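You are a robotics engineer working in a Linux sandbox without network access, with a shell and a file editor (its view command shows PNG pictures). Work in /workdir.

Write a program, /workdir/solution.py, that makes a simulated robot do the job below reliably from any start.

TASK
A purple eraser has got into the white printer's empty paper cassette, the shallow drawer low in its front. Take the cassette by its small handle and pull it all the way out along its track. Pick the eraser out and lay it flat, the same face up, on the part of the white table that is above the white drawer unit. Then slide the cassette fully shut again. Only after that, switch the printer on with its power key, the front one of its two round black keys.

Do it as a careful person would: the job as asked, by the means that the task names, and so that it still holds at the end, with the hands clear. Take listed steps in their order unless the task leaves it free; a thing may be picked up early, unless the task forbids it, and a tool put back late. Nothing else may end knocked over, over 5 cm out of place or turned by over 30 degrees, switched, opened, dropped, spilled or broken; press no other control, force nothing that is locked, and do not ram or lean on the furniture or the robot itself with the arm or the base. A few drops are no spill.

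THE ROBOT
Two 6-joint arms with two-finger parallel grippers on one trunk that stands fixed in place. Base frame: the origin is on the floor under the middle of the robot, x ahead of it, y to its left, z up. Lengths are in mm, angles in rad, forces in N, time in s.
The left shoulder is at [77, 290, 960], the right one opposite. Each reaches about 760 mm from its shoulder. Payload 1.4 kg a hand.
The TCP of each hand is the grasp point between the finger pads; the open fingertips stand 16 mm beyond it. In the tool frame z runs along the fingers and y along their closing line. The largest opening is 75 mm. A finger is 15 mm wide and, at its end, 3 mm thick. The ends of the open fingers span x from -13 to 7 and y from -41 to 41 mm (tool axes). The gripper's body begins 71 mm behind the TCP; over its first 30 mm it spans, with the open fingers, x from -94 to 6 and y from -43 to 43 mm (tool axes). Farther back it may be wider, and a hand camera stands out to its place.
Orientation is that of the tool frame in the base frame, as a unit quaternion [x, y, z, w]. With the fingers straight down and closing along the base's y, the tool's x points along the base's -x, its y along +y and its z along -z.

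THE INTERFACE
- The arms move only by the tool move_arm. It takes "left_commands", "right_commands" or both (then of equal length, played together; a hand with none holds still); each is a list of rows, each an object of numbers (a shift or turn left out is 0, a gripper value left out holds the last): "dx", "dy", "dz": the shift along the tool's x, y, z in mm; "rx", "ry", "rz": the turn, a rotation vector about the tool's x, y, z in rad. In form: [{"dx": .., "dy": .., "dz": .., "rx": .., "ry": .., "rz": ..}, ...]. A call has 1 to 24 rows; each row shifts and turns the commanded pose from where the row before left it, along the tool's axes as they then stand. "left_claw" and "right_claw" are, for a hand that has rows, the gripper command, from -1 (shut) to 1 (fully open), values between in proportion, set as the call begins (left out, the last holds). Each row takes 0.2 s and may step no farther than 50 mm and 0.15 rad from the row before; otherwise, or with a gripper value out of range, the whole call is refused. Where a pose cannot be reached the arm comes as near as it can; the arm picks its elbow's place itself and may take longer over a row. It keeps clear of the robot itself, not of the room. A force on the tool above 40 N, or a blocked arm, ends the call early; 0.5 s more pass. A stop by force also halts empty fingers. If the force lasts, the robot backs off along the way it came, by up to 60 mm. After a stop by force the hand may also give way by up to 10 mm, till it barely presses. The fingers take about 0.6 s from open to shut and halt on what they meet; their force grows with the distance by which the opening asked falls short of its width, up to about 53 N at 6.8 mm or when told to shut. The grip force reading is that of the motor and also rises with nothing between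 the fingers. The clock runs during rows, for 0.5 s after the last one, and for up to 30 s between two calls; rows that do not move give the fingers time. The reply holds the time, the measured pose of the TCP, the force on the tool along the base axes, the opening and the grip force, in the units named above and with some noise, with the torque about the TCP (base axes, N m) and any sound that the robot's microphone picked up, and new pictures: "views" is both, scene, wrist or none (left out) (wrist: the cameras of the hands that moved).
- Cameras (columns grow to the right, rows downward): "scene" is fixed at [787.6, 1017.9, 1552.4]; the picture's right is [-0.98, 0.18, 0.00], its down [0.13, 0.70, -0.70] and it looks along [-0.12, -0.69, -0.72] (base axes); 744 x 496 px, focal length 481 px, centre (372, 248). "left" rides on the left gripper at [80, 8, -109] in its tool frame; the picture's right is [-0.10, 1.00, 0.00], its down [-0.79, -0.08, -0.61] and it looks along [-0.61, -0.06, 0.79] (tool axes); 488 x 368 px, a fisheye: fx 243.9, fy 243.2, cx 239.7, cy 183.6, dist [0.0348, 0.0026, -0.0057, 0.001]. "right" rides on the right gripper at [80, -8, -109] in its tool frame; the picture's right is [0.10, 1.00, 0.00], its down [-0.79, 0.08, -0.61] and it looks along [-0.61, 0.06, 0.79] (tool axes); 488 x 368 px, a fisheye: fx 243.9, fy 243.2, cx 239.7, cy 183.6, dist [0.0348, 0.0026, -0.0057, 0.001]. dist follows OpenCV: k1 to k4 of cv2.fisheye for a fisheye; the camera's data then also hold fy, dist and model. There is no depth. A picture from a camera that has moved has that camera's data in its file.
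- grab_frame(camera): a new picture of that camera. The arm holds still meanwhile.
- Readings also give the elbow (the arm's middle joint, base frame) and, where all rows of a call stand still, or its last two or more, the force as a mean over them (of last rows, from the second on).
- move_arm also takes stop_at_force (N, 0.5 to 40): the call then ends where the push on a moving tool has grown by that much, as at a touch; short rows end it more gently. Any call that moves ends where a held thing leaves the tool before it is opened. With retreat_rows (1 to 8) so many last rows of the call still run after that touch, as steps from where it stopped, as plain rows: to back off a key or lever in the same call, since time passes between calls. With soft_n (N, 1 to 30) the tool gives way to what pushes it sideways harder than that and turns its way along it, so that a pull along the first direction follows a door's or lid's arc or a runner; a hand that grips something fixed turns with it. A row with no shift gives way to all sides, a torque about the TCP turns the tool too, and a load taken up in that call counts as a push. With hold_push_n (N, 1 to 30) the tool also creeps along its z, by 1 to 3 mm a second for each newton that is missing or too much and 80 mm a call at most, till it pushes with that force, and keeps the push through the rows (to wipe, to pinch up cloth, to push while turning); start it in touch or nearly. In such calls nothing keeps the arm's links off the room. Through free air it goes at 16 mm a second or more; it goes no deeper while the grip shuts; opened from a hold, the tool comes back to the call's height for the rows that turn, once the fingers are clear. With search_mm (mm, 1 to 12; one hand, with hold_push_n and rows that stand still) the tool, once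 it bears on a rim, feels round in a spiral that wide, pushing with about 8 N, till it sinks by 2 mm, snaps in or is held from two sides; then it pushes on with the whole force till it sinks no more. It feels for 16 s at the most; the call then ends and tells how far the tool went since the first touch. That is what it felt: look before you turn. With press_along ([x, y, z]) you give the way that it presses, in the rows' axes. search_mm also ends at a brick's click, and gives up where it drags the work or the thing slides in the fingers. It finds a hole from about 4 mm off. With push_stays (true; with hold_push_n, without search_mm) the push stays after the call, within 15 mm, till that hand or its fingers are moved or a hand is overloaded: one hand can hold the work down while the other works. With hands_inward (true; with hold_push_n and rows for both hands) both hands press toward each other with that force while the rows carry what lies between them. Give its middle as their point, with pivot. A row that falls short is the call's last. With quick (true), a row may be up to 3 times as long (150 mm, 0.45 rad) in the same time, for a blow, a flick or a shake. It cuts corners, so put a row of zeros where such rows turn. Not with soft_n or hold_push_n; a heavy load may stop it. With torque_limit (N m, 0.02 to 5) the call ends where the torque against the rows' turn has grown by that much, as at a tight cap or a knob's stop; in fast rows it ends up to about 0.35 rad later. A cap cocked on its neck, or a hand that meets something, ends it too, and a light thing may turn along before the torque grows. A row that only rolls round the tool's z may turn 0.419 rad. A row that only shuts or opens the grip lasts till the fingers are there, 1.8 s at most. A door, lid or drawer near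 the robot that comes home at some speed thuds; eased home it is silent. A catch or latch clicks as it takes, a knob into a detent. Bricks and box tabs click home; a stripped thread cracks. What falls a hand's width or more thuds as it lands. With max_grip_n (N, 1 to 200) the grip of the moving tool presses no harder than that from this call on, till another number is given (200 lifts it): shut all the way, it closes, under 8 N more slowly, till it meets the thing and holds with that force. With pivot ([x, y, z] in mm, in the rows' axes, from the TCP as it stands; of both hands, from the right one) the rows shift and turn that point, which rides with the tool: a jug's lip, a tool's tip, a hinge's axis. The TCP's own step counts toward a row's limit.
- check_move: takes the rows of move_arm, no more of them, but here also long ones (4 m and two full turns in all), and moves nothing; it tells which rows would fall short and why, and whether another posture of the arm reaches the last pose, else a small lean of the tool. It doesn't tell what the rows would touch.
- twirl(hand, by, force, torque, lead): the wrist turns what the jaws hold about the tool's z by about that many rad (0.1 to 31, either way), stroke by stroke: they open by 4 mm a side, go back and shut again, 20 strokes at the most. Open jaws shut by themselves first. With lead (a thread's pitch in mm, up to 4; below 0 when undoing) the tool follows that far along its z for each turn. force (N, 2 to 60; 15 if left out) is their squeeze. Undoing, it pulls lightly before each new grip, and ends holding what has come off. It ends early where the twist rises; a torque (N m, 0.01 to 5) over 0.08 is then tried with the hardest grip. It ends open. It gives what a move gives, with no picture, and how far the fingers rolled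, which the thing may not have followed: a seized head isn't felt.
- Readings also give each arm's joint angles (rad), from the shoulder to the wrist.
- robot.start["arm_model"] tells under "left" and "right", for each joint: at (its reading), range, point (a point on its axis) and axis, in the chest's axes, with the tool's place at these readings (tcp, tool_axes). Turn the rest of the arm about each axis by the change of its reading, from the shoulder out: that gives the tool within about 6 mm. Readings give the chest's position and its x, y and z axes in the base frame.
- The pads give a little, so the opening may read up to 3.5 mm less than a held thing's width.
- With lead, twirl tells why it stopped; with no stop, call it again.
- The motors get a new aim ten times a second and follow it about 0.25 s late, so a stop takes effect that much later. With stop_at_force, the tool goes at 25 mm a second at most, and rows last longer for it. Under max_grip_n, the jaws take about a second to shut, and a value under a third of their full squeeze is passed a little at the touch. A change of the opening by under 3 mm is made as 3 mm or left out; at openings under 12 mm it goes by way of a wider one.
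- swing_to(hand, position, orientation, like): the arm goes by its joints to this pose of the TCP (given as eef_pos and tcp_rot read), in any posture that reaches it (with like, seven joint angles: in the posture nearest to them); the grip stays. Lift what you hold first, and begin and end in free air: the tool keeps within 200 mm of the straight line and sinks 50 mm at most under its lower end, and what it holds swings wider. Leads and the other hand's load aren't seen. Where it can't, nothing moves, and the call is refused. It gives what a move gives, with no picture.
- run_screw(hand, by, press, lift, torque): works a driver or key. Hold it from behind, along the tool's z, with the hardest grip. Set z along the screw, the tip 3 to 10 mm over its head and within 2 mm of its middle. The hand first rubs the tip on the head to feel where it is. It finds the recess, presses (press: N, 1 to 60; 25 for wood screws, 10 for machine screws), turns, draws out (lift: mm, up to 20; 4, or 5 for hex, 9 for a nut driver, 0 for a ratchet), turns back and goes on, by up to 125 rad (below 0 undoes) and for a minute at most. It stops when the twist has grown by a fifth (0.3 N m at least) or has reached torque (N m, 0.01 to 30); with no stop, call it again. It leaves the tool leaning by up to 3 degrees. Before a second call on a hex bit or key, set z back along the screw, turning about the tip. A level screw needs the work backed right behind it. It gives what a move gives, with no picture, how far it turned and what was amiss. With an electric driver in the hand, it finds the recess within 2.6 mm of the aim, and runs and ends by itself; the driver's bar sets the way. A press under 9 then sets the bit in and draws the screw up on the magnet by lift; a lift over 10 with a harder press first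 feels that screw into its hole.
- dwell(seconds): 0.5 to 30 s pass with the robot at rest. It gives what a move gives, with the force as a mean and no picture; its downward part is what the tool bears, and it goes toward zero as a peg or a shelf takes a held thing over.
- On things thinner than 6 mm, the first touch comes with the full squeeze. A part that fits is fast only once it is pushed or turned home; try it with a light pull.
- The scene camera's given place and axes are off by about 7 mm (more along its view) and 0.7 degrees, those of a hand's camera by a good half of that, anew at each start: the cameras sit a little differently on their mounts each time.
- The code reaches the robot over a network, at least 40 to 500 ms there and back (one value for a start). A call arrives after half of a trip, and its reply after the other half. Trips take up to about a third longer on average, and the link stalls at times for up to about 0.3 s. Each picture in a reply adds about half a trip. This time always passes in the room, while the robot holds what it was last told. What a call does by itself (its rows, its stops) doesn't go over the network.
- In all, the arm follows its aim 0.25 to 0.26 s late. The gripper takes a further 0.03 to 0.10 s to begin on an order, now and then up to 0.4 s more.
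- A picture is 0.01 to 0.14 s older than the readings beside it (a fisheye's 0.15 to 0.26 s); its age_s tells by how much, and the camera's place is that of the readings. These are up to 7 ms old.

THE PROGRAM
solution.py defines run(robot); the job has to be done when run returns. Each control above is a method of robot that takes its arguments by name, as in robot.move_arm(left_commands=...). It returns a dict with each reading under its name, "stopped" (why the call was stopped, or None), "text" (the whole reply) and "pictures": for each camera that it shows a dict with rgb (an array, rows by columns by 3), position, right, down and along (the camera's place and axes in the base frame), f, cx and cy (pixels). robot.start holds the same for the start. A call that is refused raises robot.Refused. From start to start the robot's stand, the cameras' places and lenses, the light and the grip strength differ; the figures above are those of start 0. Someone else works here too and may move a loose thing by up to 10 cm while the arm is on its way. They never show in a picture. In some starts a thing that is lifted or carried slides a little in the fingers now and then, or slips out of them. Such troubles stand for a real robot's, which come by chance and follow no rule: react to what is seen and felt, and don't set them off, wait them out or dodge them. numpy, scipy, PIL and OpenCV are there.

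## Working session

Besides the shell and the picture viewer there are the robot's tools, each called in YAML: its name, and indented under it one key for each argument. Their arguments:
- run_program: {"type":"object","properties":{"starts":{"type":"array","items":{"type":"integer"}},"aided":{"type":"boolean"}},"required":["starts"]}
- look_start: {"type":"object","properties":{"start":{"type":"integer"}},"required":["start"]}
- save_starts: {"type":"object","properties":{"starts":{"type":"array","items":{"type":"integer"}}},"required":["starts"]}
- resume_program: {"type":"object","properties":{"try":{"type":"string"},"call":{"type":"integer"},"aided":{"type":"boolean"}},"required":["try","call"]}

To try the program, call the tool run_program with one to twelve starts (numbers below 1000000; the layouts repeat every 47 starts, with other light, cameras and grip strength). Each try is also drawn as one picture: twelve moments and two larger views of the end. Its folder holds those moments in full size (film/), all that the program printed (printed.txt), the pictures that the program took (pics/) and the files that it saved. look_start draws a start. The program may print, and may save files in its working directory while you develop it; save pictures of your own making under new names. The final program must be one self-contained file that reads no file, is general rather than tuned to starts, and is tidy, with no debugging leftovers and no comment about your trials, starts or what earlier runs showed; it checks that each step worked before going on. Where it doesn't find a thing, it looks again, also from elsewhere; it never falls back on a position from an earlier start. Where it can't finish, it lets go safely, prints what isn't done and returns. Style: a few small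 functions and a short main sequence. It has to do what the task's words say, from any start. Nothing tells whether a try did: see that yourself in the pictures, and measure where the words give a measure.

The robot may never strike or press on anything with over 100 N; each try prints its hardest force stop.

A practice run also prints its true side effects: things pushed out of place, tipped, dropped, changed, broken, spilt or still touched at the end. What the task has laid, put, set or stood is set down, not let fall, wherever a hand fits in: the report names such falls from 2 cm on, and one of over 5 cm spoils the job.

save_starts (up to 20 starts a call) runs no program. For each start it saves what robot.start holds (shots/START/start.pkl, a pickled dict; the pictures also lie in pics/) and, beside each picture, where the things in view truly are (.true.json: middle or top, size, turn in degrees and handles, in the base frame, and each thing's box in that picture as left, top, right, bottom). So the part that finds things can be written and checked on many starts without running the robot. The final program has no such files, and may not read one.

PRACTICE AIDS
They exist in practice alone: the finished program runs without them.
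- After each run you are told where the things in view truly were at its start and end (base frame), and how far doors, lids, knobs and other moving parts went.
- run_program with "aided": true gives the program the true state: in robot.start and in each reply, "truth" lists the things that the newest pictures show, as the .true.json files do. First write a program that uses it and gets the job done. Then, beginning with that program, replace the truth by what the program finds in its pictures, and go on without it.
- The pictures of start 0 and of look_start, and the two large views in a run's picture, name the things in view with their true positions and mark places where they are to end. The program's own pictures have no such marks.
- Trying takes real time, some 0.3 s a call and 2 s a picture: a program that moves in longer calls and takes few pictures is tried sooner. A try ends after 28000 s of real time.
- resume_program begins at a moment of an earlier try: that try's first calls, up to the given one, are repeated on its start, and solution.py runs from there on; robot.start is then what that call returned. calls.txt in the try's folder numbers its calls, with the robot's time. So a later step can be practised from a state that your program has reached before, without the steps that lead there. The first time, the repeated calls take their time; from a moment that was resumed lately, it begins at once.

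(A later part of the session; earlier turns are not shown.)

```bash
cd /workdir && cat build.sh && wc -l src/*.py && cat src/a_model.py
```

```text
#!/bin/sh
cat src/a_model.py src/b_vision.py src/c_eraser.py src/d_hand.py src/e_plan.py src/f_job.py > core.py
if [ "$1" = final ]; then cp core.py solution.py; else cat core.py src/z_dev.py $1 > solution.py; fi
python3 -m py_compile solution.py && wc -l solution.py
  179 src/a_model.py
  195 src/b_vision.py
   94 src/c_eraser.py
  175 src/d_hand.py
  118 src/e_plan.py
  249 src/f_job.py
   55 src/z_dev.py
 1065 total
"""Take the eraser out of the printer's cassette, shut the cassette and switch the printer on.

Places are given in the desk frame: the base frame's axes and heights, with x and y counted from
the handle of the shut cassette. Each hand finds that frame by fitting the edges of the printer
and the table to its camera's pictures, which also takes out the error of its own readings.
"""
from collections import namedtuple
from contextlib import suppress
from itertools import product

import cv2
import numpy as np
from scipy.spatial.transform import Rotation


class Trouble(Exception):
    """A step could not be done."""


def unit(v):
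    v = np.asarray(v, float)
    return v / np.maximum(np.linalg.norm(v, axis=-1, keepdims=True), 1e-9)


def turn(rotvec):
    return Rotation.from_rotvec(rotvec).as_matrix()


def turn_between(first, second):
    """Rotation vector, in outer axes, that takes the first set of axes to the second."""
    return Rotation.from_matrix(second @ first.T).as_rotvec()


def attitude(pitch, yaw=0, roll=0):
    """Tool axes: fingers raised by pitch from straight down, heading yaw, rolled (degrees)."""
    return Rotation.from_euler("ZYZ", [yaw, 180 - pitch, roll], degrees=True).as_matrix()


def heading(yaw):
    return np.array([np.cos(np.radians(yaw)), np.sin(np.radians(yaw)), 0.0])


# ---------------------------------------------------------------- shapes of the things (mm)

X, Y, Z = np.eye(3)
TABLE_TOP, TABLE_FRONT = 757.0, -78.5
HANDLE, TRAVEL, TRAY_FLOOR, TRAY_RIM, TRAY_SIDE = np.array([0.0, 0.0, 776.0]), 125.0, 769.0, 783.5, 75.5
POWER_KEY, PRINT_KEY = np.array([58.0, 108.0, 819.0]), np.array([98.0, 108.0, 833.0])
DISPLAY = np.array([148.0, 108.3, 847.7])
KEY_UP, KEY_RADIUS, KEY_HEIGHT = unit([-0.33, 0, 0.944]), 9.5, 3.3
ERASER_LENGTH, ERASER_WIDTH, ERASER_HEIGHT = 62.0, 22.0, 12.0
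SLEEVE_LENGTH, SLEEVE_OFFSET = 38.0, 10.8

DARK, BLUE, GREEN, PURPLE = range(4)
EDGE = np.dtype([("at", float, 3), ("along", float, 3), ("facing", float, 3),
                 ("tone", int), ("slides", float)])


def line(a, b, tone=DARK, facing=(0, 0, 0), slides=0, count=None):
    """Sample points of an edge that has more of its tone on the left, going from a to b."""
    a, b = np.array(a, float), np.array(b, float)
    count = count or int(np.clip(1.6 * np.linalg.norm(b - a) ** 0.5, 3, 60))
    return np.array([(a + (b - a) * (i + 0.5) / count, unit(b - a), facing, tone, slides)
                     for i in range(count)], EDGE)


def key_outline(top):
    """The far half of a black key's top rim and the near half of its foot."""
    angles = np.arange(16) * np.pi / 8
    outward = np.outer(np.cos(angles), np.cross(Y, KEY_UP)) + np.outer(np.sin(angles), Y)
    return np.array([(top + KEY_RADIUS * o - drop * KEY_UP, np.cross(KEY_UP, o), side * o, DARK, 0)
                     for o in outward for drop, side in ((0, -1), (KEY_HEIGHT, 1))], EDGE)


DESK_EDGES = np.concatenate([
    # table: front edge and middle leg
    line((TABLE_FRONT, -560, 741.5), (TABLE_FRONT, 700, 741.5), DARK, -X),
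    line((-55.4, 14.8, 730), (-55.4, 14.8, 200), DARK, -X),
    line((-55.4, 32.9, 200), (-55.4, 32.9, 730), DARK, -X),
    # printer: slot, lid, key panel, display and keys
    line((22.8, 80, 790), (22.8, -270, 790), DARK, -X),
    line((23.1, 80.9, 806.5), (219.1, 80.9, 875), DARK, Y),
    line((223.8, -350, 881), (223.8, 78, 881), BLUE, KEY_UP),
    line((159, -355.6, 859.8), (21, -355.6, 811.8), DARK, KEY_UP),
    line((219.6, 83.8, 870.2), (25.6, 83.8, 803.2), DARK, Y),
    line((222.3, 88, 870.7), (222.3, 128, 870.7), BLUE, KEY_UP),
    line((23, 86, 762.5), (23, 128, 762.5), DARK, -X),
    line((141.5, 88.5, 845.1), (153.5, 88.5, 849.3), GREEN, KEY_UP),
    line((155.1, 89, 850.7), (155.1, 128, 850.7), GREEN, KEY_UP),
    line((153.4, 127.7, 849.6), (141.4, 127.7, 845.4), GREEN, KEY_UP),
    line((141.2, 128, 845.3), (141.2, 89, 845.3), GREEN, KEY_UP),
    key_outline(POWER_KEY),
    key_outline(PRINT_KEY),
    # cassette: handle, front panel and left wall
    line((2.4, -29, 778.2), (2.4, 29, 778.2), BLUE, -X, 1),
    line((-2.2, 29, 773.8), (-2.2, -29, 773.8), BLUE, -X, 1),
    line((17.8, 77, 783.5), (17.8, -77, 783.5), DARK, Z, 1),
    line((16.8, -77, 765.9), (16.8, 77, 765.9), DARK, -X, 1),
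    line((24.9, 77, 783.5), (24.9, -77, 783.5), DARK, Z, 1),
    line((16.4, -78.4, 782), (16.4, -78.4, 766), DARK, -X, 1),
    line((17.6, 79.9, 766), (17.6, 79.9, 782), DARK, -X, 1),
    line((30, 79.3, 766.3), (140, 79.3, 766.3), DARK, Y, 1),
])


UNIT_WIDTH = 474.0
UNIT_EDGES = np.concatenate([line(np.add(a, side * UNIT_WIDTH / 2 * Y), np.add(b, side * UNIT_WIDTH / 2 * Y))
                             for a, b, side in (((-95, 0, 300), (-95, 0, 670), 1), ((-90, 0, 680), (-30, 0, 680), 1),
                                                ((-30, 0, 680), (-90, 0, 680), -1), ((-95, 0, 670), (-95, 0, 300), -1))])


def sleeve_half():
    """One end and one long side of the eraser's purple sleeve, about the middle of its foot."""
    a, b = np.array([(-SLEEVE_LENGTH, -ERASER_WIDTH, 0), (SLEEVE_LENGTH, -ERASER_WIDTH, 0)]) / 2
    top = Z * ERASER_HEIGHT
    return np.concatenate([line(b + top, top - a, PURPLE, count=7), line(a + top, b + top, PURPLE, Y, count=10),
                           line(a, b, PURPLE, -Y, count=10), line(b, b + top, PURPLE, -Y, count=4),
                           line(a + top, a, PURPLE, -Y, count=4)])


def placed(edges, position, yaw=0):
    """The edges turned by yaw about z and moved to that position."""
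    moved, axes = edges.copy(), turn(Z * np.radians(yaw))
    for field in ("at", "along", "facing"):
        moved[field] = edges[field] @ axes.T
    moved["at"] += position
    return moved


SLEEVE_EDGES = np.concatenate([sleeve_half(), placed(sleeve_half(), 0, 180)])


def box(low, high, *more_faces):
    """A convex solid as rows of outward normal and distance."""
    faces = np.c_[np.vstack([np.eye(3), -np.eye(3)]), np.r_[high, np.negative(low)]]
    return np.vstack([faces, *more_faces])


SLOPE = KEY_UP @ [22.7, 0, 800.6]
TABLE = box((TABLE_FRONT, -700, 741), (280, 900, TABLE_TOP))
PRINTER = [box((22.5, -355, TABLE_TOP), (223, 132, 900), np.r_[KEY_UP, SLOPE]),
           box((21, -355, 800), (223, 80, 900), np.r_[KEY_UP, SLOPE + 11])]
LID_LIP = box((13, -225, 798), (23, -48, 812))


def cassette_block(slide):
    return box((17 - slide, -79, 765), (160 - slide, 79, 783))


def cassette_walls(slide):
    return [box((-3 - slide, -79, 765), (28 - slide, 79, TRAY_RIM)),
            box((17 - slide, TRAY_SIDE, 765), (45, 80, TRAY_RIM)),
            box((17 - slide, -80, 765), (45, -TRAY_SIDE, TRAY_RIM))]


def distance(points, solids):
    """How far each point lies, at the least, outside all the solids."""
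    return np.min([(points @ s[:, :3].T - s[:, 3]).max(-1) for s in solids], axis=0)


def hidden(eye, points, solids, margin):
    """Which points have a solid, shrunk by the margin, between them and the eye."""
    blocked = np.zeros(len(points), bool)
    for faces in solids:
        rate = (points - eye) @ faces[:, :3].T
        t = (faces[:, 3] - margin - faces[:, :3] @ eye) / np.where(np.abs(rate) < 1e-9, 1e-9, rate)
        blocked |= np.where(rate < 0, t, 0).max(1) < np.where(rate >= 0, t, 1).min(1).clip(max=1)
    return blocked


def finger_edges(opening):
    """Outline of the open fingers as their camera sees it, in the tool frame."""
    outline = [((7.8, 21.2, -51.1), (7.8, 6.25, -15.1), 10), ((7.8, 6.25, -15.1), (7.4, 1.7, 11.9), 10),
               ((7.4, 1.2, 11.9), (7.4, 0.5, 11.9), 3), ((-10, 0, 10.9), (-45.6, 0.6, -39), 10)]
    lines = []
    for (a, b, count), side in product(outline, (1, -1)):
        ends = (np.array([a, b]) + Y * opening / 2) * [1, side, 1]
        lines.append(line(*ends[::side], count=count))
    return np.concatenate(lines)
```

```bash
cd /workdir && cat src/b_vision.py src/c_eraser.py
```

```text
# ---------------------------------------------------------------- seeing

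class Picture:
    """A fisheye picture with the measures of tone in which edges are sought."""

    def __init__(self, shot):
        self.centre, self.focal = np.array([shot["cx"], shot["cy"]]), np.array([shot["f"], shot["fy"]])
        self.bend = np.r_[shot["dist"][::-1], 1.0]
        rgb = cv2.GaussianBlur(shot["rgb"].astype(np.float32), (0, 0), 0.7)
        self.grey = rgb @ np.float32([0.25, 0.5, 0.25])
        smooth, white = cv2.GaussianBlur(rgb, (0, 0), 0.9), np.float32(np.percentile(self.grey, 75))
        self.colour = r, g, b = np.log(smooth + 12).transpose(2, 0, 1)
        self.tones = np.vstack([-self.grey / (0.7 * white), 3 * (b - r), 4 * g - 2 * (r + b),
                                smooth @ np.float32([6, -12, 6]) / white])
        self.covered = np.zeros(self.grey.shape, np.uint8)

    def project(self, points):
        off_axis = np.hypot(points[..., :1], points[..., 1:2]) + 1e-9
        angle = np.arctan2(off_axis, points[..., 2:])
        scale = angle * np.polyval(self.bend, angle ** 2) / off_axis
        return self.centre + self.focal * points[..., :2] * scale

    def ray(self, pixel):
        flat = (pixel - self.centre) / self.focal
        angle = radius = np.linalg.norm(flat)
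        for _ in range(6):
            angle = radius / np.polyval(self.bend, angle ** 2)
        return np.r_[np.sin(angle) * unit(flat), np.cos(angle)]

    def shows(self, pixels):
        """Which pixels lie inside the picture and are not covered by the hand."""
        limit = np.array(self.grey.shape[::-1]) - 5
        inside = (pixels > 4).all(1) & (pixels < limit).all(1)
        inside &= np.linalg.norm((pixels - self.centre) / self.focal, axis=1) < 1.03
        u, v = pixels.clip(0, limit).round().astype(int).T
        return inside & (self.covered[v, u] == 0)

    def match(self, points, tangents, tones, reach):
        """For edge points in camera axes: pixel, normal, offset of the best edge near by, its weight."""
        pixels = self.project(points)
        normals = unit(self.project(points + 0.1 * tangents) - pixels)[:, ::-1] * [1, -1]
        steps = np.arange(-reach - 1, reach + 1.01, 0.5)
        u, v = (pixels[:, None] + steps[:, None] * normals[:, None]).transpose(2, 0, 1)
        v = v.clip(0, len(self.grey) - 1) + len(self.grey) * tones[:, None]
        profile = cv2.remap(self.tones, np.float32(u), np.float32(v), cv2.INTER_LINEAR,
                            borderMode=cv2.BORDER_REPLICATE)
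        rise = profile[:, 2:] - profile[:, :-2]
        before, here, after, steps = rise[:, :-2], rise[:, 1:-1], rise[:, 2:], steps[2:-2]
        peaks = np.where((here >= before) & (here >= after), here, 0).clip(0)
        pick = (np.tanh(peaks / 0.12) * np.exp(-0.5 * (steps / reach) ** 2)).argmax(1)
        before, here, after, peak = (a[np.arange(len(pick)), pick] for a in (before, here, after, peaks))
        between = (0.25 * (after - before) / np.maximum(2 * here - before - after, 1e-6)).clip(-0.25, 0.25)
        return pixels, normals, steps[pick] + between, np.tanh((peak - 0.015).clip(0) / 0.06)

    def support(self, points, tangents, tones):
        """From 0 to 1 for each edge point: how well the picture bears it out."""
        if not len(points):
            return np.zeros(1)
        _, _, offsets, weights = self.match(points, tangents, tones, 2)
        return weights * np.exp(-0.5 * (offsets / 0.9) ** 2)


Fit = namedtuple("Fit", "score share x")


def best(fits):
    return max(fits, key=lambda fit: fit.score)


def fit_edges(picture, visible, seen, x, expected, spread):
    """Vary x till the edges visible(x), put in camera axes by seen(x, edges), lie on the picture's."""
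    for reach in (10, 7, 5, 3, 2, 2):
        edges = visible(x)
        if len(edges) < 20:
            return Fit(-np.inf, 0.0, x)
        pixels, normals, offsets, weights = picture.match(*seen(x, edges), edges["tone"], reach)
        slopes = 1e3 * np.array([((picture.project(seen(x + d, edges)[0]) - pixels) * normals).sum(1)
                                 for d in np.diag(spread * 1e-3)])
        step = np.zeros(len(x))
        for _ in range(5):
            trusted = slopes * weights / (1 + ((offsets - step @ slopes) / (0.3 * reach)) ** 2) / (reach / 2) ** 2
            step = np.linalg.solve(trusted @ slopes.T + np.eye(len(x)), trusted @ offsets - (x - expected) / spread)
        x = x + step * spread
    edges = visible(x)
    support = picture.support(*seen(x, edges), edges["tone"])
    return Fit((support - 0.25).sum() - 0.5 * (((x - expected) / spread) ** 2).sum(), support.mean(), x)


def scattered(x, spread, count):
    """x itself and values strewn round it."""
    return x + np.r_[[0 * spread], 0.7 * spread * np.random.default_rng(0).standard_normal((count, len(x)))]


def fit_mount(picture, mount, opening):
    """Where the camera truly sits on its hand, from the fingers' outline; x is its place and axes."""
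    edges = finger_edges(opening)

    def moved(x):
        return mount[0] + mount[1] @ x[:3], mount[1] @ turn(x[3:])

    def seen(x, edges):
        eye, axes = moved(x)
        return (edges["at"] - eye) @ axes, edges["along"] @ axes

    given, spread = np.zeros(6), np.array([4, 4, 8, 0.005, 0.005, 0.005])
    fit = best(fit_edges(picture, lambda x: edges, seen, x, given, spread) for x in scattered(given, 1.5 * spread, 60))
    return fit._replace(x=moved(fit.x))


class View:
    """A hand camera's picture placed in the desk frame.

    x holds the shift and the turn from the hand's read pose to its true one, and the cassette's slide.
    """

    SPREAD = np.array([10, 10, 10, 0.045, 0.045, 0.045, 3])

    def __init__(self, picture, read_pose, mount, opening, x):
        self.picture, self.read_pose, self.mount, self.x = picture, read_pose, mount, x
        finger = np.array([(8, 0, 16), (8, 3, 16), (-10, 0, 14), (8, 7, -15), (8, 30, -56),
                           (-70, 0, -56), (8, 0, -56)]) + Y * opening / 2
        body = np.array(list(product((-50, 8), (-48, 0, 48), (-56, -125))))
        for part in (finger, finger * [1, -1, 1], body):
            hull = cv2.convexHull(np.int32(picture.project((part - mount[0]) @ mount[1])))
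            cv2.fillConvexPoly(picture.covered, hull, 1)
            cv2.polylines(picture.covered, [hull], True, 1, 8)

    def camera(self, x):
        tool = turn(x[3:6]) @ self.read_pose[1]
        return self.read_pose[0] + x[:3] + tool @ self.mount[0], tool @ self.mount[1]

    def pixels(self, x, points):
        eye, axes = self.camera(x)
        return self.picture.project((points - eye) @ axes)

    def point(self, x, pixel, height):
        """Where the line of sight through a pixel reaches that height."""
        eye, axes = self.camera(x)
        ray = axes @ self.picture.ray(pixel)
        return eye + ray * (height - eye[2]) / min(ray[2], -1e-3)

    def brightness(self, points):
        """The picture's log brightness at a grid of points."""
        u, v = np.float32(self.pixels(self.x, points)).transpose(2, 0, 1)
        return np.log(cv2.remap(self.picture.grey, u, v, cv2.INTER_LINEAR) + 12)

    def seen(self, x, edges):
        eye, axes = self.camera(x)
        return (edges["at"] - np.outer(edges["slides"] * x[6], X) - eye) @ axes, edges["along"] @ axes

    def in_sight(self, x, edges, solids, margin=2):
        eye, points = self.camera(x)[0], edges["at"] - np.outer(edges["slides"] * x[6], X)
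        facing = ((eye - points) * edges["facing"]).sum(1) >= 0
        return facing & ~hidden(eye, points, solids, margin) & self.picture.shows(self.pixels(x, points))

    def visible(self, x, edges=DESK_EDGES):
        return edges[self.in_sight(x, edges, [TABLE, *PRINTER, cassette_block(x[6])])]

    def support(self, x, edges):
        edges = self.visible(x, edges)
        return self.picture.support(*self.seen(x, edges), edges["tone"])

    def key_guesses(self):
        """Values of x that put the two keys on a pair of small dark spots."""
        grey = self.picture.grey
        dark = grey < 0.6 * cv2.morphologyEx(grey, cv2.MORPH_CLOSE, np.ones((33, 33)))
        _, _, stats, centres = cv2.connectedComponentsWithStats(np.uint8(dark & (self.picture.covered == 0)))
        spots = [c for c, (_, _, w, h, area) in zip(centres, stats) if 12 < area < 1500 and area > 0.45 * w * h]
        guesses = []
        for x, spot in product(scattered(self.x, 1.3 * self.SPREAD, 200) if len(spots) > 1 else [], spots):
            x = x + np.r_[POWER_KEY - self.point(x, spot, POWER_KEY[2]), np.zeros(4)]
            size = np.linalg.norm(self.pixels(x, PRINT_KEY) - spot)
            miss = np.linalg.norm(spots - self.pixels(x, PRINT_KEY), axis=1).min()
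            if miss < 0.25 * size:
                guesses.append((self.support(x, DESK_EDGES).mean(), x))
        return [x for _, x in sorted(guesses, key=lambda guess: -guess[0])[:80]]

    def fit(self, start, expected):
        return fit_edges(self.picture, self.visible, self.seen, start, expected, self.SPREAD)

    def locate(self):
        """Find the desk, near where it is expected or else by the printer's keys; True if found."""
        fit = best(self.fit(x, self.x) for x in scattered(self.x, self.SPREAD, 30))
        if fit.share < 0.66:
            fit = best([fit] + [self.fit(x, np.r_[x[:2], self.x[2:]]) for x in self.key_guesses()])
        cassette = DESK_EDGES[DESK_EDGES["slides"] > 0]
        other = max((np.r_[fit.x[:6], slide] for slide in np.arange(0, TRAVEL + 1)),
                    key=lambda x: (self.support(x, cassette) - 0.25).sum())
        if abs(other[6] - fit.x[6]) > 2:
            rival = best(self.fit(x, other) for x in scattered(other, self.SPREAD, 10))
            fit = rival if rival.score > self.fit(fit.x, fit.x).score + 8 else fit
        self.x, self.last = fit.x, fit
        return fit.share > 0.52 and fit.score > (20 if fit.share > 0.62 else 35)


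Eraser = namedtuple("Eraser", "foot yaw")


def purple_spots(picture):
    """The middle of each purple patch."""
    r, g, b = picture.colour
    purple = ((r + b) / 2 - g > 0.17) & (r - g > 0.05) & (b - g > 0.03)
    _, _, stats, centres = cv2.connectedComponentsWithStats(np.uint8(purple))
    return [c for c, area in zip(centres[1:], stats[1:, 4]) if area > 40]


def fit_sleeve(view, foot):
    """Fit the sleeve, lying flat near foot, to the picture; x is its middle and its yaw."""
    def at(x, edges):
        return placed(edges, np.r_[x[:2], foot[2]], x[2])

    def visible(x):
        return SLEEVE_EDGES[view.in_sight(view.x, at(x, SLEEVE_EDGES), PRINTER[1:] + cassette_walls(view.x[6]), 0)]

    starts = [np.r_[foot[:2], yaw] for yaw in range(0, 180, 15)]
    return best(fit_edges(view.picture, visible, lambda x, edges: view.seen(view.x, at(x, edges)),
                          x, x, np.array([8.0, 8.0, 25.0])) for x in starts)


def bare_end_support(view, foot, yaw):
    """How clearly the picture shows bare rubber standing out of the sleeve toward that yaw."""
    root, tip = (foot + heading(yaw) * d for d in (SLEEVE_LENGTH / 2 + 5, SLEEVE_OFFSET + ERASER_LENGTH / 2))
    side, eye, total = heading(yaw + 90) * ERASER_WIDTH / 2, view.camera(view.x)[0], 0
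    for a, b in ((root + side, tip + side), (tip + side, tip - side), (tip - side, root - side)):
        ends = np.array([a, b]) + Z * ERASER_HEIGHT * (np.cross(Z, b - a) @ (eye - a) < 0)
        lines = [line(*ends[::way], tone) for way, tone in product((1, -1), (DARK, BLUE))]
        total += max(view.picture.support(*view.seen(view.x, e), e["tone"]).mean() for e in lines)
    return total


def find_eraser(view):
    """The eraser, if the view shows it lying flat in the cassette or on the table."""
    found = []
    for spot in purple_spots(view.picture):
        x, y, _ = view.point(view.x, spot, TRAY_FLOOR + 8)
        floor = TRAY_FLOOR if 25 - view.x[6] < x < 45 and abs(y) < 80 else TABLE_TOP
        foot = view.point(view.x, spot, floor + 8) - 8 * Z
        if TABLE_FRONT - 30 < foot[0] < 200 and abs(foot[1]) < 800:
            found.append((fit_sleeve(view, foot), floor))
    fit, floor = max(found, key=lambda f: f[0].score, default=(None, None))
    if fit is None or fit.share < 0.6:
        return None
    foot = np.r_[fit.x[:2], floor]
    yaw = max(fit.x[2], fit.x[2] + 180, key=lambda yaw: bare_end_support(view, foot, yaw))
    return Eraser(foot + SLEEVE_OFFSET * heading(yaw), yaw)


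def find_drawer_unit(view):
    """The y of the drawer unit's middle, if the view shows both its sides."""
    def visible(x):
        return UNIT_EDGES[view.in_sight(view.x, placed(UNIT_EDGES, x), [TABLE])]

    fit = best(fit_edges(view.picture, visible, lambda x, edges: view.seen(view.x, placed(edges, x)),
                         y * Y, y * Y, np.array([10.0, 30.0, 10.0])) for y in np.arange(-400.0, 900, 25))
    return fit.x[1] if fit.share > 0.6 and fit.score > 20 else None


class TableMap:
    """How much bare table there is round each place. Shadows shift between views, things don't."""

    CELL, CORNER = 3.0, np.array([TABLE_FRONT + 12, 100, TABLE_TOP])

    def __init__(self):
        self.taken, self.clear = np.ones((70, 250), np.uint8), np.zeros((70, 250))

    def add(self, view):
        rows, columns = np.indices(self.taken.shape)
        points = self.CORNER + self.CELL * np.dstack([rows, columns, 0 * rows])
        tone = cv2.GaussianBlur(view.brightness(points), (0, 0), 0.8)
        shown = view.picture.shows(view.pixels(view.x, points.reshape(-1, 3))).reshape(tone.shape)
        bare = shown & (np.hypot(*np.gradient(tone)) < 0.035) & (tone > np.median(tone[shown]) - 0.6)
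        self.taken &= cv2.dilate(np.uint8(~bare), np.ones((3, 3)))
        _, labels, stats, _ = cv2.connectedComponentsWithStats(self.taken)
        specks = stats[labels, cv2.CC_STAT_AREA] < 60
        self.clear = self.CELL * cv2.distanceTransform(np.uint8((self.taken == 0) | specks), cv2.DIST_L2, 5)

    def room(self, a, b):
        """The least room along the line from a to b."""
        cells = ((np.linspace(a, b, 30) - self.CORNER)[:, :2] / self.CELL).round().astype(int)
        return self.clear[tuple(cells.clip(0, np.array(self.clear.shape) - 1).T)].min()


def display_tone(view):
    """The brightness of the display's line of lettering against the panel on both sides of it."""
    up, across = np.meshgrid([-14, -12, -2, 0, 2, 12, 14], np.arange(-15, 16))
    tone = view.brightness(DISPLAY + np.dstack([up * KEY_UP[2], across, -up * KEY_UP[0]]))
    return np.median(tone[:, 2:5].mean(1) - tone[:, [0, 1, 5, 6]].mean(1))
```

```bash
cd /workdir && cat src/d_hand.py src/e_plan.py
```

```text
# ---------------------------------------------------------------- moving

SHOULDER, ELBOW, SHOULDER_PLAY = 1, 3, 16.0


def arm_posture(model, angles):
    """TCP, tool axes, and a point and the axis of each joint, in the chest's axes."""
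    axes, origin, points, hinges = np.eye(3), np.zeros(3), [], []
    turns = turn(unit(model["axis"]) * (angles - model["at"])[:, None])
    for point, hinge, turned in zip(np.array(model["point"]), model["axis"], turns):
        points.append(origin + axes @ point)
        hinges.append(axes @ hinge)
        axes = axes @ turned
        origin = points[-1] - axes @ point
    return origin + axes @ model["tcp"], axes @ np.transpose(model["tool_axes"]), np.array(points), np.array(hinges)


class Hand:
    """One arm, moved in the desk frame.

    The joints trail, so each move goes by what is still missing. The shoulder has the most play,
    so the hand comes down on a thing by that joint alone, turning it one way only.
    """

    def __init__(self, robot, side):
        self.robot, self.side, self.reply = robot, side, robot.start
        self.outward = 1 if side == "left" else -1
        self.model, self.chest = robot.start["arm_model"][side], np.transpose(robot.start["chest axes"])
        self.error, self.was_sinking = np.zeros(6), True
        shot, (position, axes) = robot.start["pictures"][side], self.read_pose()
        self.mount = ((shot["position"] - position) @ axes,
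                      axes.T @ np.transpose([shot["right"], shot["down"], shot["along"]]))

    @property
    def opening(self):
        return self.reply[self.side + "_gripper_width"]

    @property
    def angles(self):
        return np.array(self.reply[self.side + "_joint angles"])

    @property
    def clicked(self):
        return "click" in str(self.reply.get("heard"))

    def read_pose(self):
        return (np.array(self.reply[self.side + "_eef_pos"], float),
                Rotation.from_quat(self.reply[self.side + "_tcp_rot"]).as_matrix())

    @property
    def position(self):
        return self.read_pose()[0] + self.error[:3]

    @property
    def axes(self):
        return turn(self.error[3:]) @ self.read_pose()[1]

    def angles_for(self, position, axes):
        """The joint angles that come nearest to a pose."""
        position = (position - self.error[:3] - self.robot.start["chest position"]) @ self.chest
        axes = self.chest.T @ turn(-self.error[3:]) @ axes
        angles, (low, high) = np.array(self.model["at"]), np.transpose(self.model["range"])
        for _ in range(20):
            tcp, tool, points, hinges = arm_posture(self.model, angles)
            miss = np.r_[position - tcp, 200 * turn_between(tool, axes)]
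            if np.linalg.norm(miss) < 0.3:
                return angles, True
            rates = np.c_[np.cross(hinges, tcp - points), 200 * hinges]
            change = np.linalg.solve(rates @ rates.T + 50 * np.eye(len(angles)), rates @ miss)
            angles = (angles + change / max(1, np.abs(change).max() / 0.4)).clip(low, high)
        return angles, False

    def bend(self, position, axes):
        """The elbow's angle at a pose, 0 where that is out of reach."""
        angles, reached = self.angles_for(position, axes)
        return angles[ELBOW] * reached

    def raised(self, position, axes, by):
        """That pose, swung about the shoulder till it is so much higher."""
        tcp, _, points, hinges = arm_posture(self.model, self.angles_for(position, axes)[0])
        arm, hinge = self.chest @ (tcp - points[SHOULDER]), self.chest @ hinges[SHOULDER]
        swing = hinge * by / np.cross(hinge, arm)[2]
        return position + turn(swing) @ arm - arm, turn(turn(self.error[3:]) @ swing) @ axes

    def send(self, rows, opening=None, **options):
        if opening is not None:
            options[self.side + "_claw"] = min(opening / 37.5 - 1, 1.0)
        before = self.angles[SHOULDER]
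        self.reply = self.robot.move_arm(**{self.side + "_commands": rows}, **options)
        if abs(self.angles[SHOULDER] - before) > 0.006:
            self.was_sinking = self.angles[SHOULDER] > before
        if self.reply["stopped"]:
            raise Trouble(f"the {self.side} arm was stopped: {self.reply['stopped']}")

    def shift(self, by, rotvec=np.zeros(3), step=45, **options):
        """Shift and turn along a straight line."""
        count = int(max(1, np.ceil(np.linalg.norm(by) / step), np.ceil(np.linalg.norm(rotvec) / 0.12)))
        ahead, each = by @ self.read_pose()[1] / count, rotvec @ self.axes / count
        rows = [dict(zip(("dx", "dy", "dz", "rx", "ry", "rz"), map(float, [*ahead @ turn(i * each), *each])))
                for i in range(count)]
        for first in range(0, count, 24):
            self.send(rows[first:first + 24], **options)

    def move(self, position, axes, **options):
        self.shift(position - self.position, turn_between(self.axes, axes), **options)

    def grip(self, opening, force=200):
        self.send([{"dx": 0.0}] * 5, opening, max_grip_n=force)

    def rise(self, by, step=10):
        self.move(*self.raised(self.position, self.axes, by), step=step)

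    def rise_to(self, level):
        for _ in range(5):
            if self.position[2] < level - 3:
                self.rise(level - self.position[2])

    def glide(self, position, axes):
        """Move there without dipping on the way."""
        if self.was_sinking and self.angles_for(position, axes)[0][SHOULDER] < self.angles[SHOULDER] - 0.01:
            self.rise(SHOULDER_PLAY)
        self.move(position, axes, step=15)

    def sink_to(self, level, press=8.0, gentle=False):
        """Sink to that level, to a click, or till so many mm of command go into pressing; True at the level."""
        lost = -SHOULDER_PLAY * (1 if self.was_sinking else 3)
        while lost < press and self.position[2] > level + 0.8:
            before = self.position[2]
            by = min(before - level, 3 if gentle else max(0.6 * (before - level), 3))
            self.rise(-by, step=8)
            if self.clicked:
                return False
            gone = before - self.position[2]
            lost = 0 if gone > max(0.6 * by, 1.5) else lost + max(by - gone, 0.5)
        return lost < press

    def line_up(self, position, axes):
        """Get to where sinking leads to that pose."""
        for _ in range(6):
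            height = self.position[2] - position[2]
            if np.linalg.norm(self.raised(position, axes, height)[0] - self.position) < 1.3:
                return
            self.move(*self.raised(position, axes, max(height, 24)), step=10)

    def hover(self, position, axes):
        """Come down from above till just over that pose."""
        for height in (28, 8):
            self.line_up(position, axes)
            self.sink_to(position[2] + height)

    def picture(self):
        self.send([{"dx": 0.0}], views="wrist")
        return Picture(self.reply["pictures"][self.side])

    def calibrate(self):
        """Find how the camera sits on the hand, holding the open fingers against various backgrounds."""
        fits = []
        for pitch, yaw in ((50, 0), (55, 15), (40, -10), (62, -10), (20, 0)):
            self.move(np.array([430, 200 * self.outward, 970]), attitude(pitch, yaw), opening=75)
            fits.append(fit_mount(self.picture(), self.mount, self.opening))
            if fits[-1].share > 0.85:
                break
        if best(fits).share < 0.6:
            raise Trouble(f"the {self.side} camera can't make out its fingers")
        self.mount = best(fits).x

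    def look(self, slide):
        """Take a picture and place it and the hand in the desk frame; None if the desk isn't found."""
        view = View(self.picture(), self.read_pose(), self.mount, self.opening, np.r_[self.error, slide])
        if not view.locate():
            return None
        self.error = view.x[:6]
        return view


# ---------------------------------------------------------------- choosing a grasp

FINGERTIP = np.array([(7.4, 0, 12), (3, 0, 15.3), (-3, 0, 16), (-10, 0, 11)])
FINGER_RIDGE = np.vstack([np.linspace((7.4, 2, 12), (7.8, 6.3, -15), 8), np.linspace((7.8, 6.3, -15), (7.8, 22, -56), 9),
                          np.linspace((7.4, 0, 12), (7.8, 0, -56), 16), np.linspace((-10, 2, 11), (-83, 18, -56), 24)])
PAD, PAD_SIDE, CAMERA_BODY = np.array([(0, 0, 12), (7.4, 0, 12), (89, 0, -121)])
TRAY_MIDDLE, RELAY_SPOT = np.array([-45.0, 0, TRAY_FLOOR]), np.array([-52.0, 32, TRAY_FLOOR])
RELAY_YAW, LANE_X, LANE_YAW, LAY_YAW = -40, -50.0, -35, 0


def pose_at(foot, pitch, yaw):
    """The pose in which the middle of the pads is over the point foot and the fingertips just clear it."""
    axes = attitude(pitch, yaw)
    return foot - np.r_[axes[:2] @ PAD, (FINGERTIP @ axes[2]).min() - 1.5], axes


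def has_room(position, axes, opening, slide, margin=2):
    """Whether the fingers, the gap between them and the camera keep clear of printer, cassette and table."""
    ridge, things = FINGER_RIDGE + Y * opening / 2, [*PRINTER, LID_LIP, *cassette_walls(slide)]
    gap = FINGERTIP[0] + np.outer(np.linspace(-0.5, 0.5, 15), Y * opening)
    fingers = position + np.vstack([ridge, gap, ridge * [1, -1, 1]]) @ axes.T
    return distance(fingers, things).min() > margin and distance(position + axes @ CAMERA_BODY, [TABLE, *things]) > 18


class Grasp(namedtuple("Grasp", "hand pitch yaw skew short aside run_up by_ends")):
    """A grasp by the eraser's ends or across it, askew at first and off its middle by short and aside.

    Where the fingers can't come straight down, they go in level over the last run_up mm.
    """

    @property
    def width(self):
        return ERASER_LENGTH if self.by_ends else ERASER_WIDTH

    @property
    def opening(self):
        angle = np.radians(abs(self.skew))
        return min(self.width / np.cos(angle) + 24 * np.tan(angle) + 16, 75)

    @property
    def cost(self):
        return (abs(self.skew) * (1 + 2 * self.by_ends) + abs(self.pitch - 39) + 25 * self.by_ends
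                + 0.3 * abs(self.yaw) + 2 * abs(self.short) + 15 * abs(self.aside))

    def taking(self, foot, back=0):
        ahead = heading(self.yaw - self.skew)
        return pose_at(foot - (self.short + back) * ahead + self.aside * np.cross(Z, ahead), self.pitch, self.yaw)

    def holding(self, foot, yaw):
        return pose_at(foot - self.short * heading(yaw), self.pitch, yaw)

    def reaches(self, pose, slide, least_bend):
        return has_room(*pose, self.opening, slide, 1) and self.hand.bend(*pose) > least_bend

    def sinks_to(self, pose, slide):
        return all(has_room(*self.hand.raised(*pose, by), self.opening, slide) for by in (0, 10, 22, 36))


def grasps(hand, eraser):
    far_edge = eraser.foot[0] + np.abs(heading(eraser.yaw)[:2]) @ [ERASER_LENGTH, ERASER_WIDTH] / 2
    run_up = max(far_edge + 2, 0) * (eraser.foot[1] < 170)
    across = product([0, 2], range(-30, 31, 5), (0, -15, 15, 22), (0, -4, 4))
    by_ends = product([1, 3], (-10, -5, 0, 5, 10), (0, -4, -8, -12, 4, 8, 11), (0, -4, 4))
    for (quarter, skew, short, aside), pitch in product([*across, *by_ends], range(27, 61, 3)):
        yaw = (eraser.yaw + 90 * quarter + skew + 180) % 360 - 180
        if abs(yaw) < 100 and (quarter % 2 == 0 or abs(short) + 0.6 * abs(skew) <= 12):
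            yield Grasp(hand, pitch, yaw, skew, short, aside, run_up, quarter % 2)


def moves(left, right, eraser, spot):
    """(grasp, target, yaw there): straight to the spot, else to where the eraser is easier to take."""
    choices = sorted([*grasps(left, eraser), *grasps(right, eraser)], key=lambda grasp: grasp.cost)
    firm = [grasp for grasp in choices if grasp.aside == 0 and abs(grasp.short) <= (4 if grasp.by_ends else 15)]
    relayed, centred = (np.linalg.norm(eraser.foot - place) < 15 for place in (RELAY_SPOT, TRAY_MIDDLE))
    yield from ((grasp, spot, LAY_YAW) for grasp in firm if grasp.hand is left and grasp.pitch < 55)
    if not relayed:
        yield from ((grasp, RELAY_SPOT, RELAY_YAW + 90 * grasp.by_ends) for grasp in firm if grasp.hand is right)
    yield from ((grasp, spot, LAY_YAW) for grasp in firm if grasp.hand is left)
    if not relayed and not centred:
        yield from ((grasp, TRAY_MIDDLE, grasp.yaw) for grasp in choices)


def plan_move(left, right, eraser, spot, slide):
    for least_bend in (0.9, 0.7):
        for grasp, target, yaw in moves(left, right, eraser, spot):
            if grasp.reaches(grasp.taking(eraser.foot), slide, least_bend) \
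                    and grasp.reaches(grasp.holding(target, yaw), slide, least_bend) \
                    and grasp.sinks_to(grasp.taking(eraser.foot, grasp.run_up), slide) \
                    and grasp.sinks_to(grasp.holding(target, yaw), slide):
                return grasp, target, yaw
    return None


def plan_swing(eraser):
    """Tool axes and places with which the side of the shut fingertips, set beside the eraser's inner end,
    holds it against the cassette's side wall and draws that end round toward the robot."""
    side = np.copysign(1, eraser.foot[1])
    along = heading(eraser.yaw) * np.copysign(1, side * heading(eraser.yaw)[1])
    front, axes = side * np.cross(Z, along), attitude(52, 0, 90 * side)
    end = eraser.foot - along * ERASER_LENGTH / 2 + 8 * Z
    corner = end + along * ERASER_LENGTH + front * ERASER_WIDTH / 2
    pivot, angle = np.r_[corner[0], side * TRAY_SIDE, corner[2]], np.arcsin(along[0])
    beside = np.r_[min(end[0], 26), end[1] - 5 * side, end[2]]
    arc = [pivot - (ERASER_LENGTH - 5) * np.array([np.sin(a), side * np.cos(a), 0]) for a in np.linspace(angle + 0.1, 0.9, 5)]
    path = [*np.linspace(np.r_[min(end[0] - 20, -10), beside[1:]], beside, 4), np.r_[beside[0], arc[0][1:]], *arc]
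    return axes, path - axes @ PAD_SIDE


def plan_press(left, right):
    """The hand, and the pose in which its shut fingertips touch the power key."""
    for least_bend, pitch, (hand, yaw) in product((1.0, 0.85, 0.7), range(39, 70, 3), ((left, -22), (right, 22))):
        axes = attitude(pitch, yaw)
        position = POWER_KEY - min(FINGERTIP @ axes.T, key=lambda tip: tip[2])
        if hand.bend(position, axes) > least_bend and has_room(position + 3 * Z, axes, 0, 0):
            return hand, (position, axes)
    raise Trouble("no hand reaches the power key")
```

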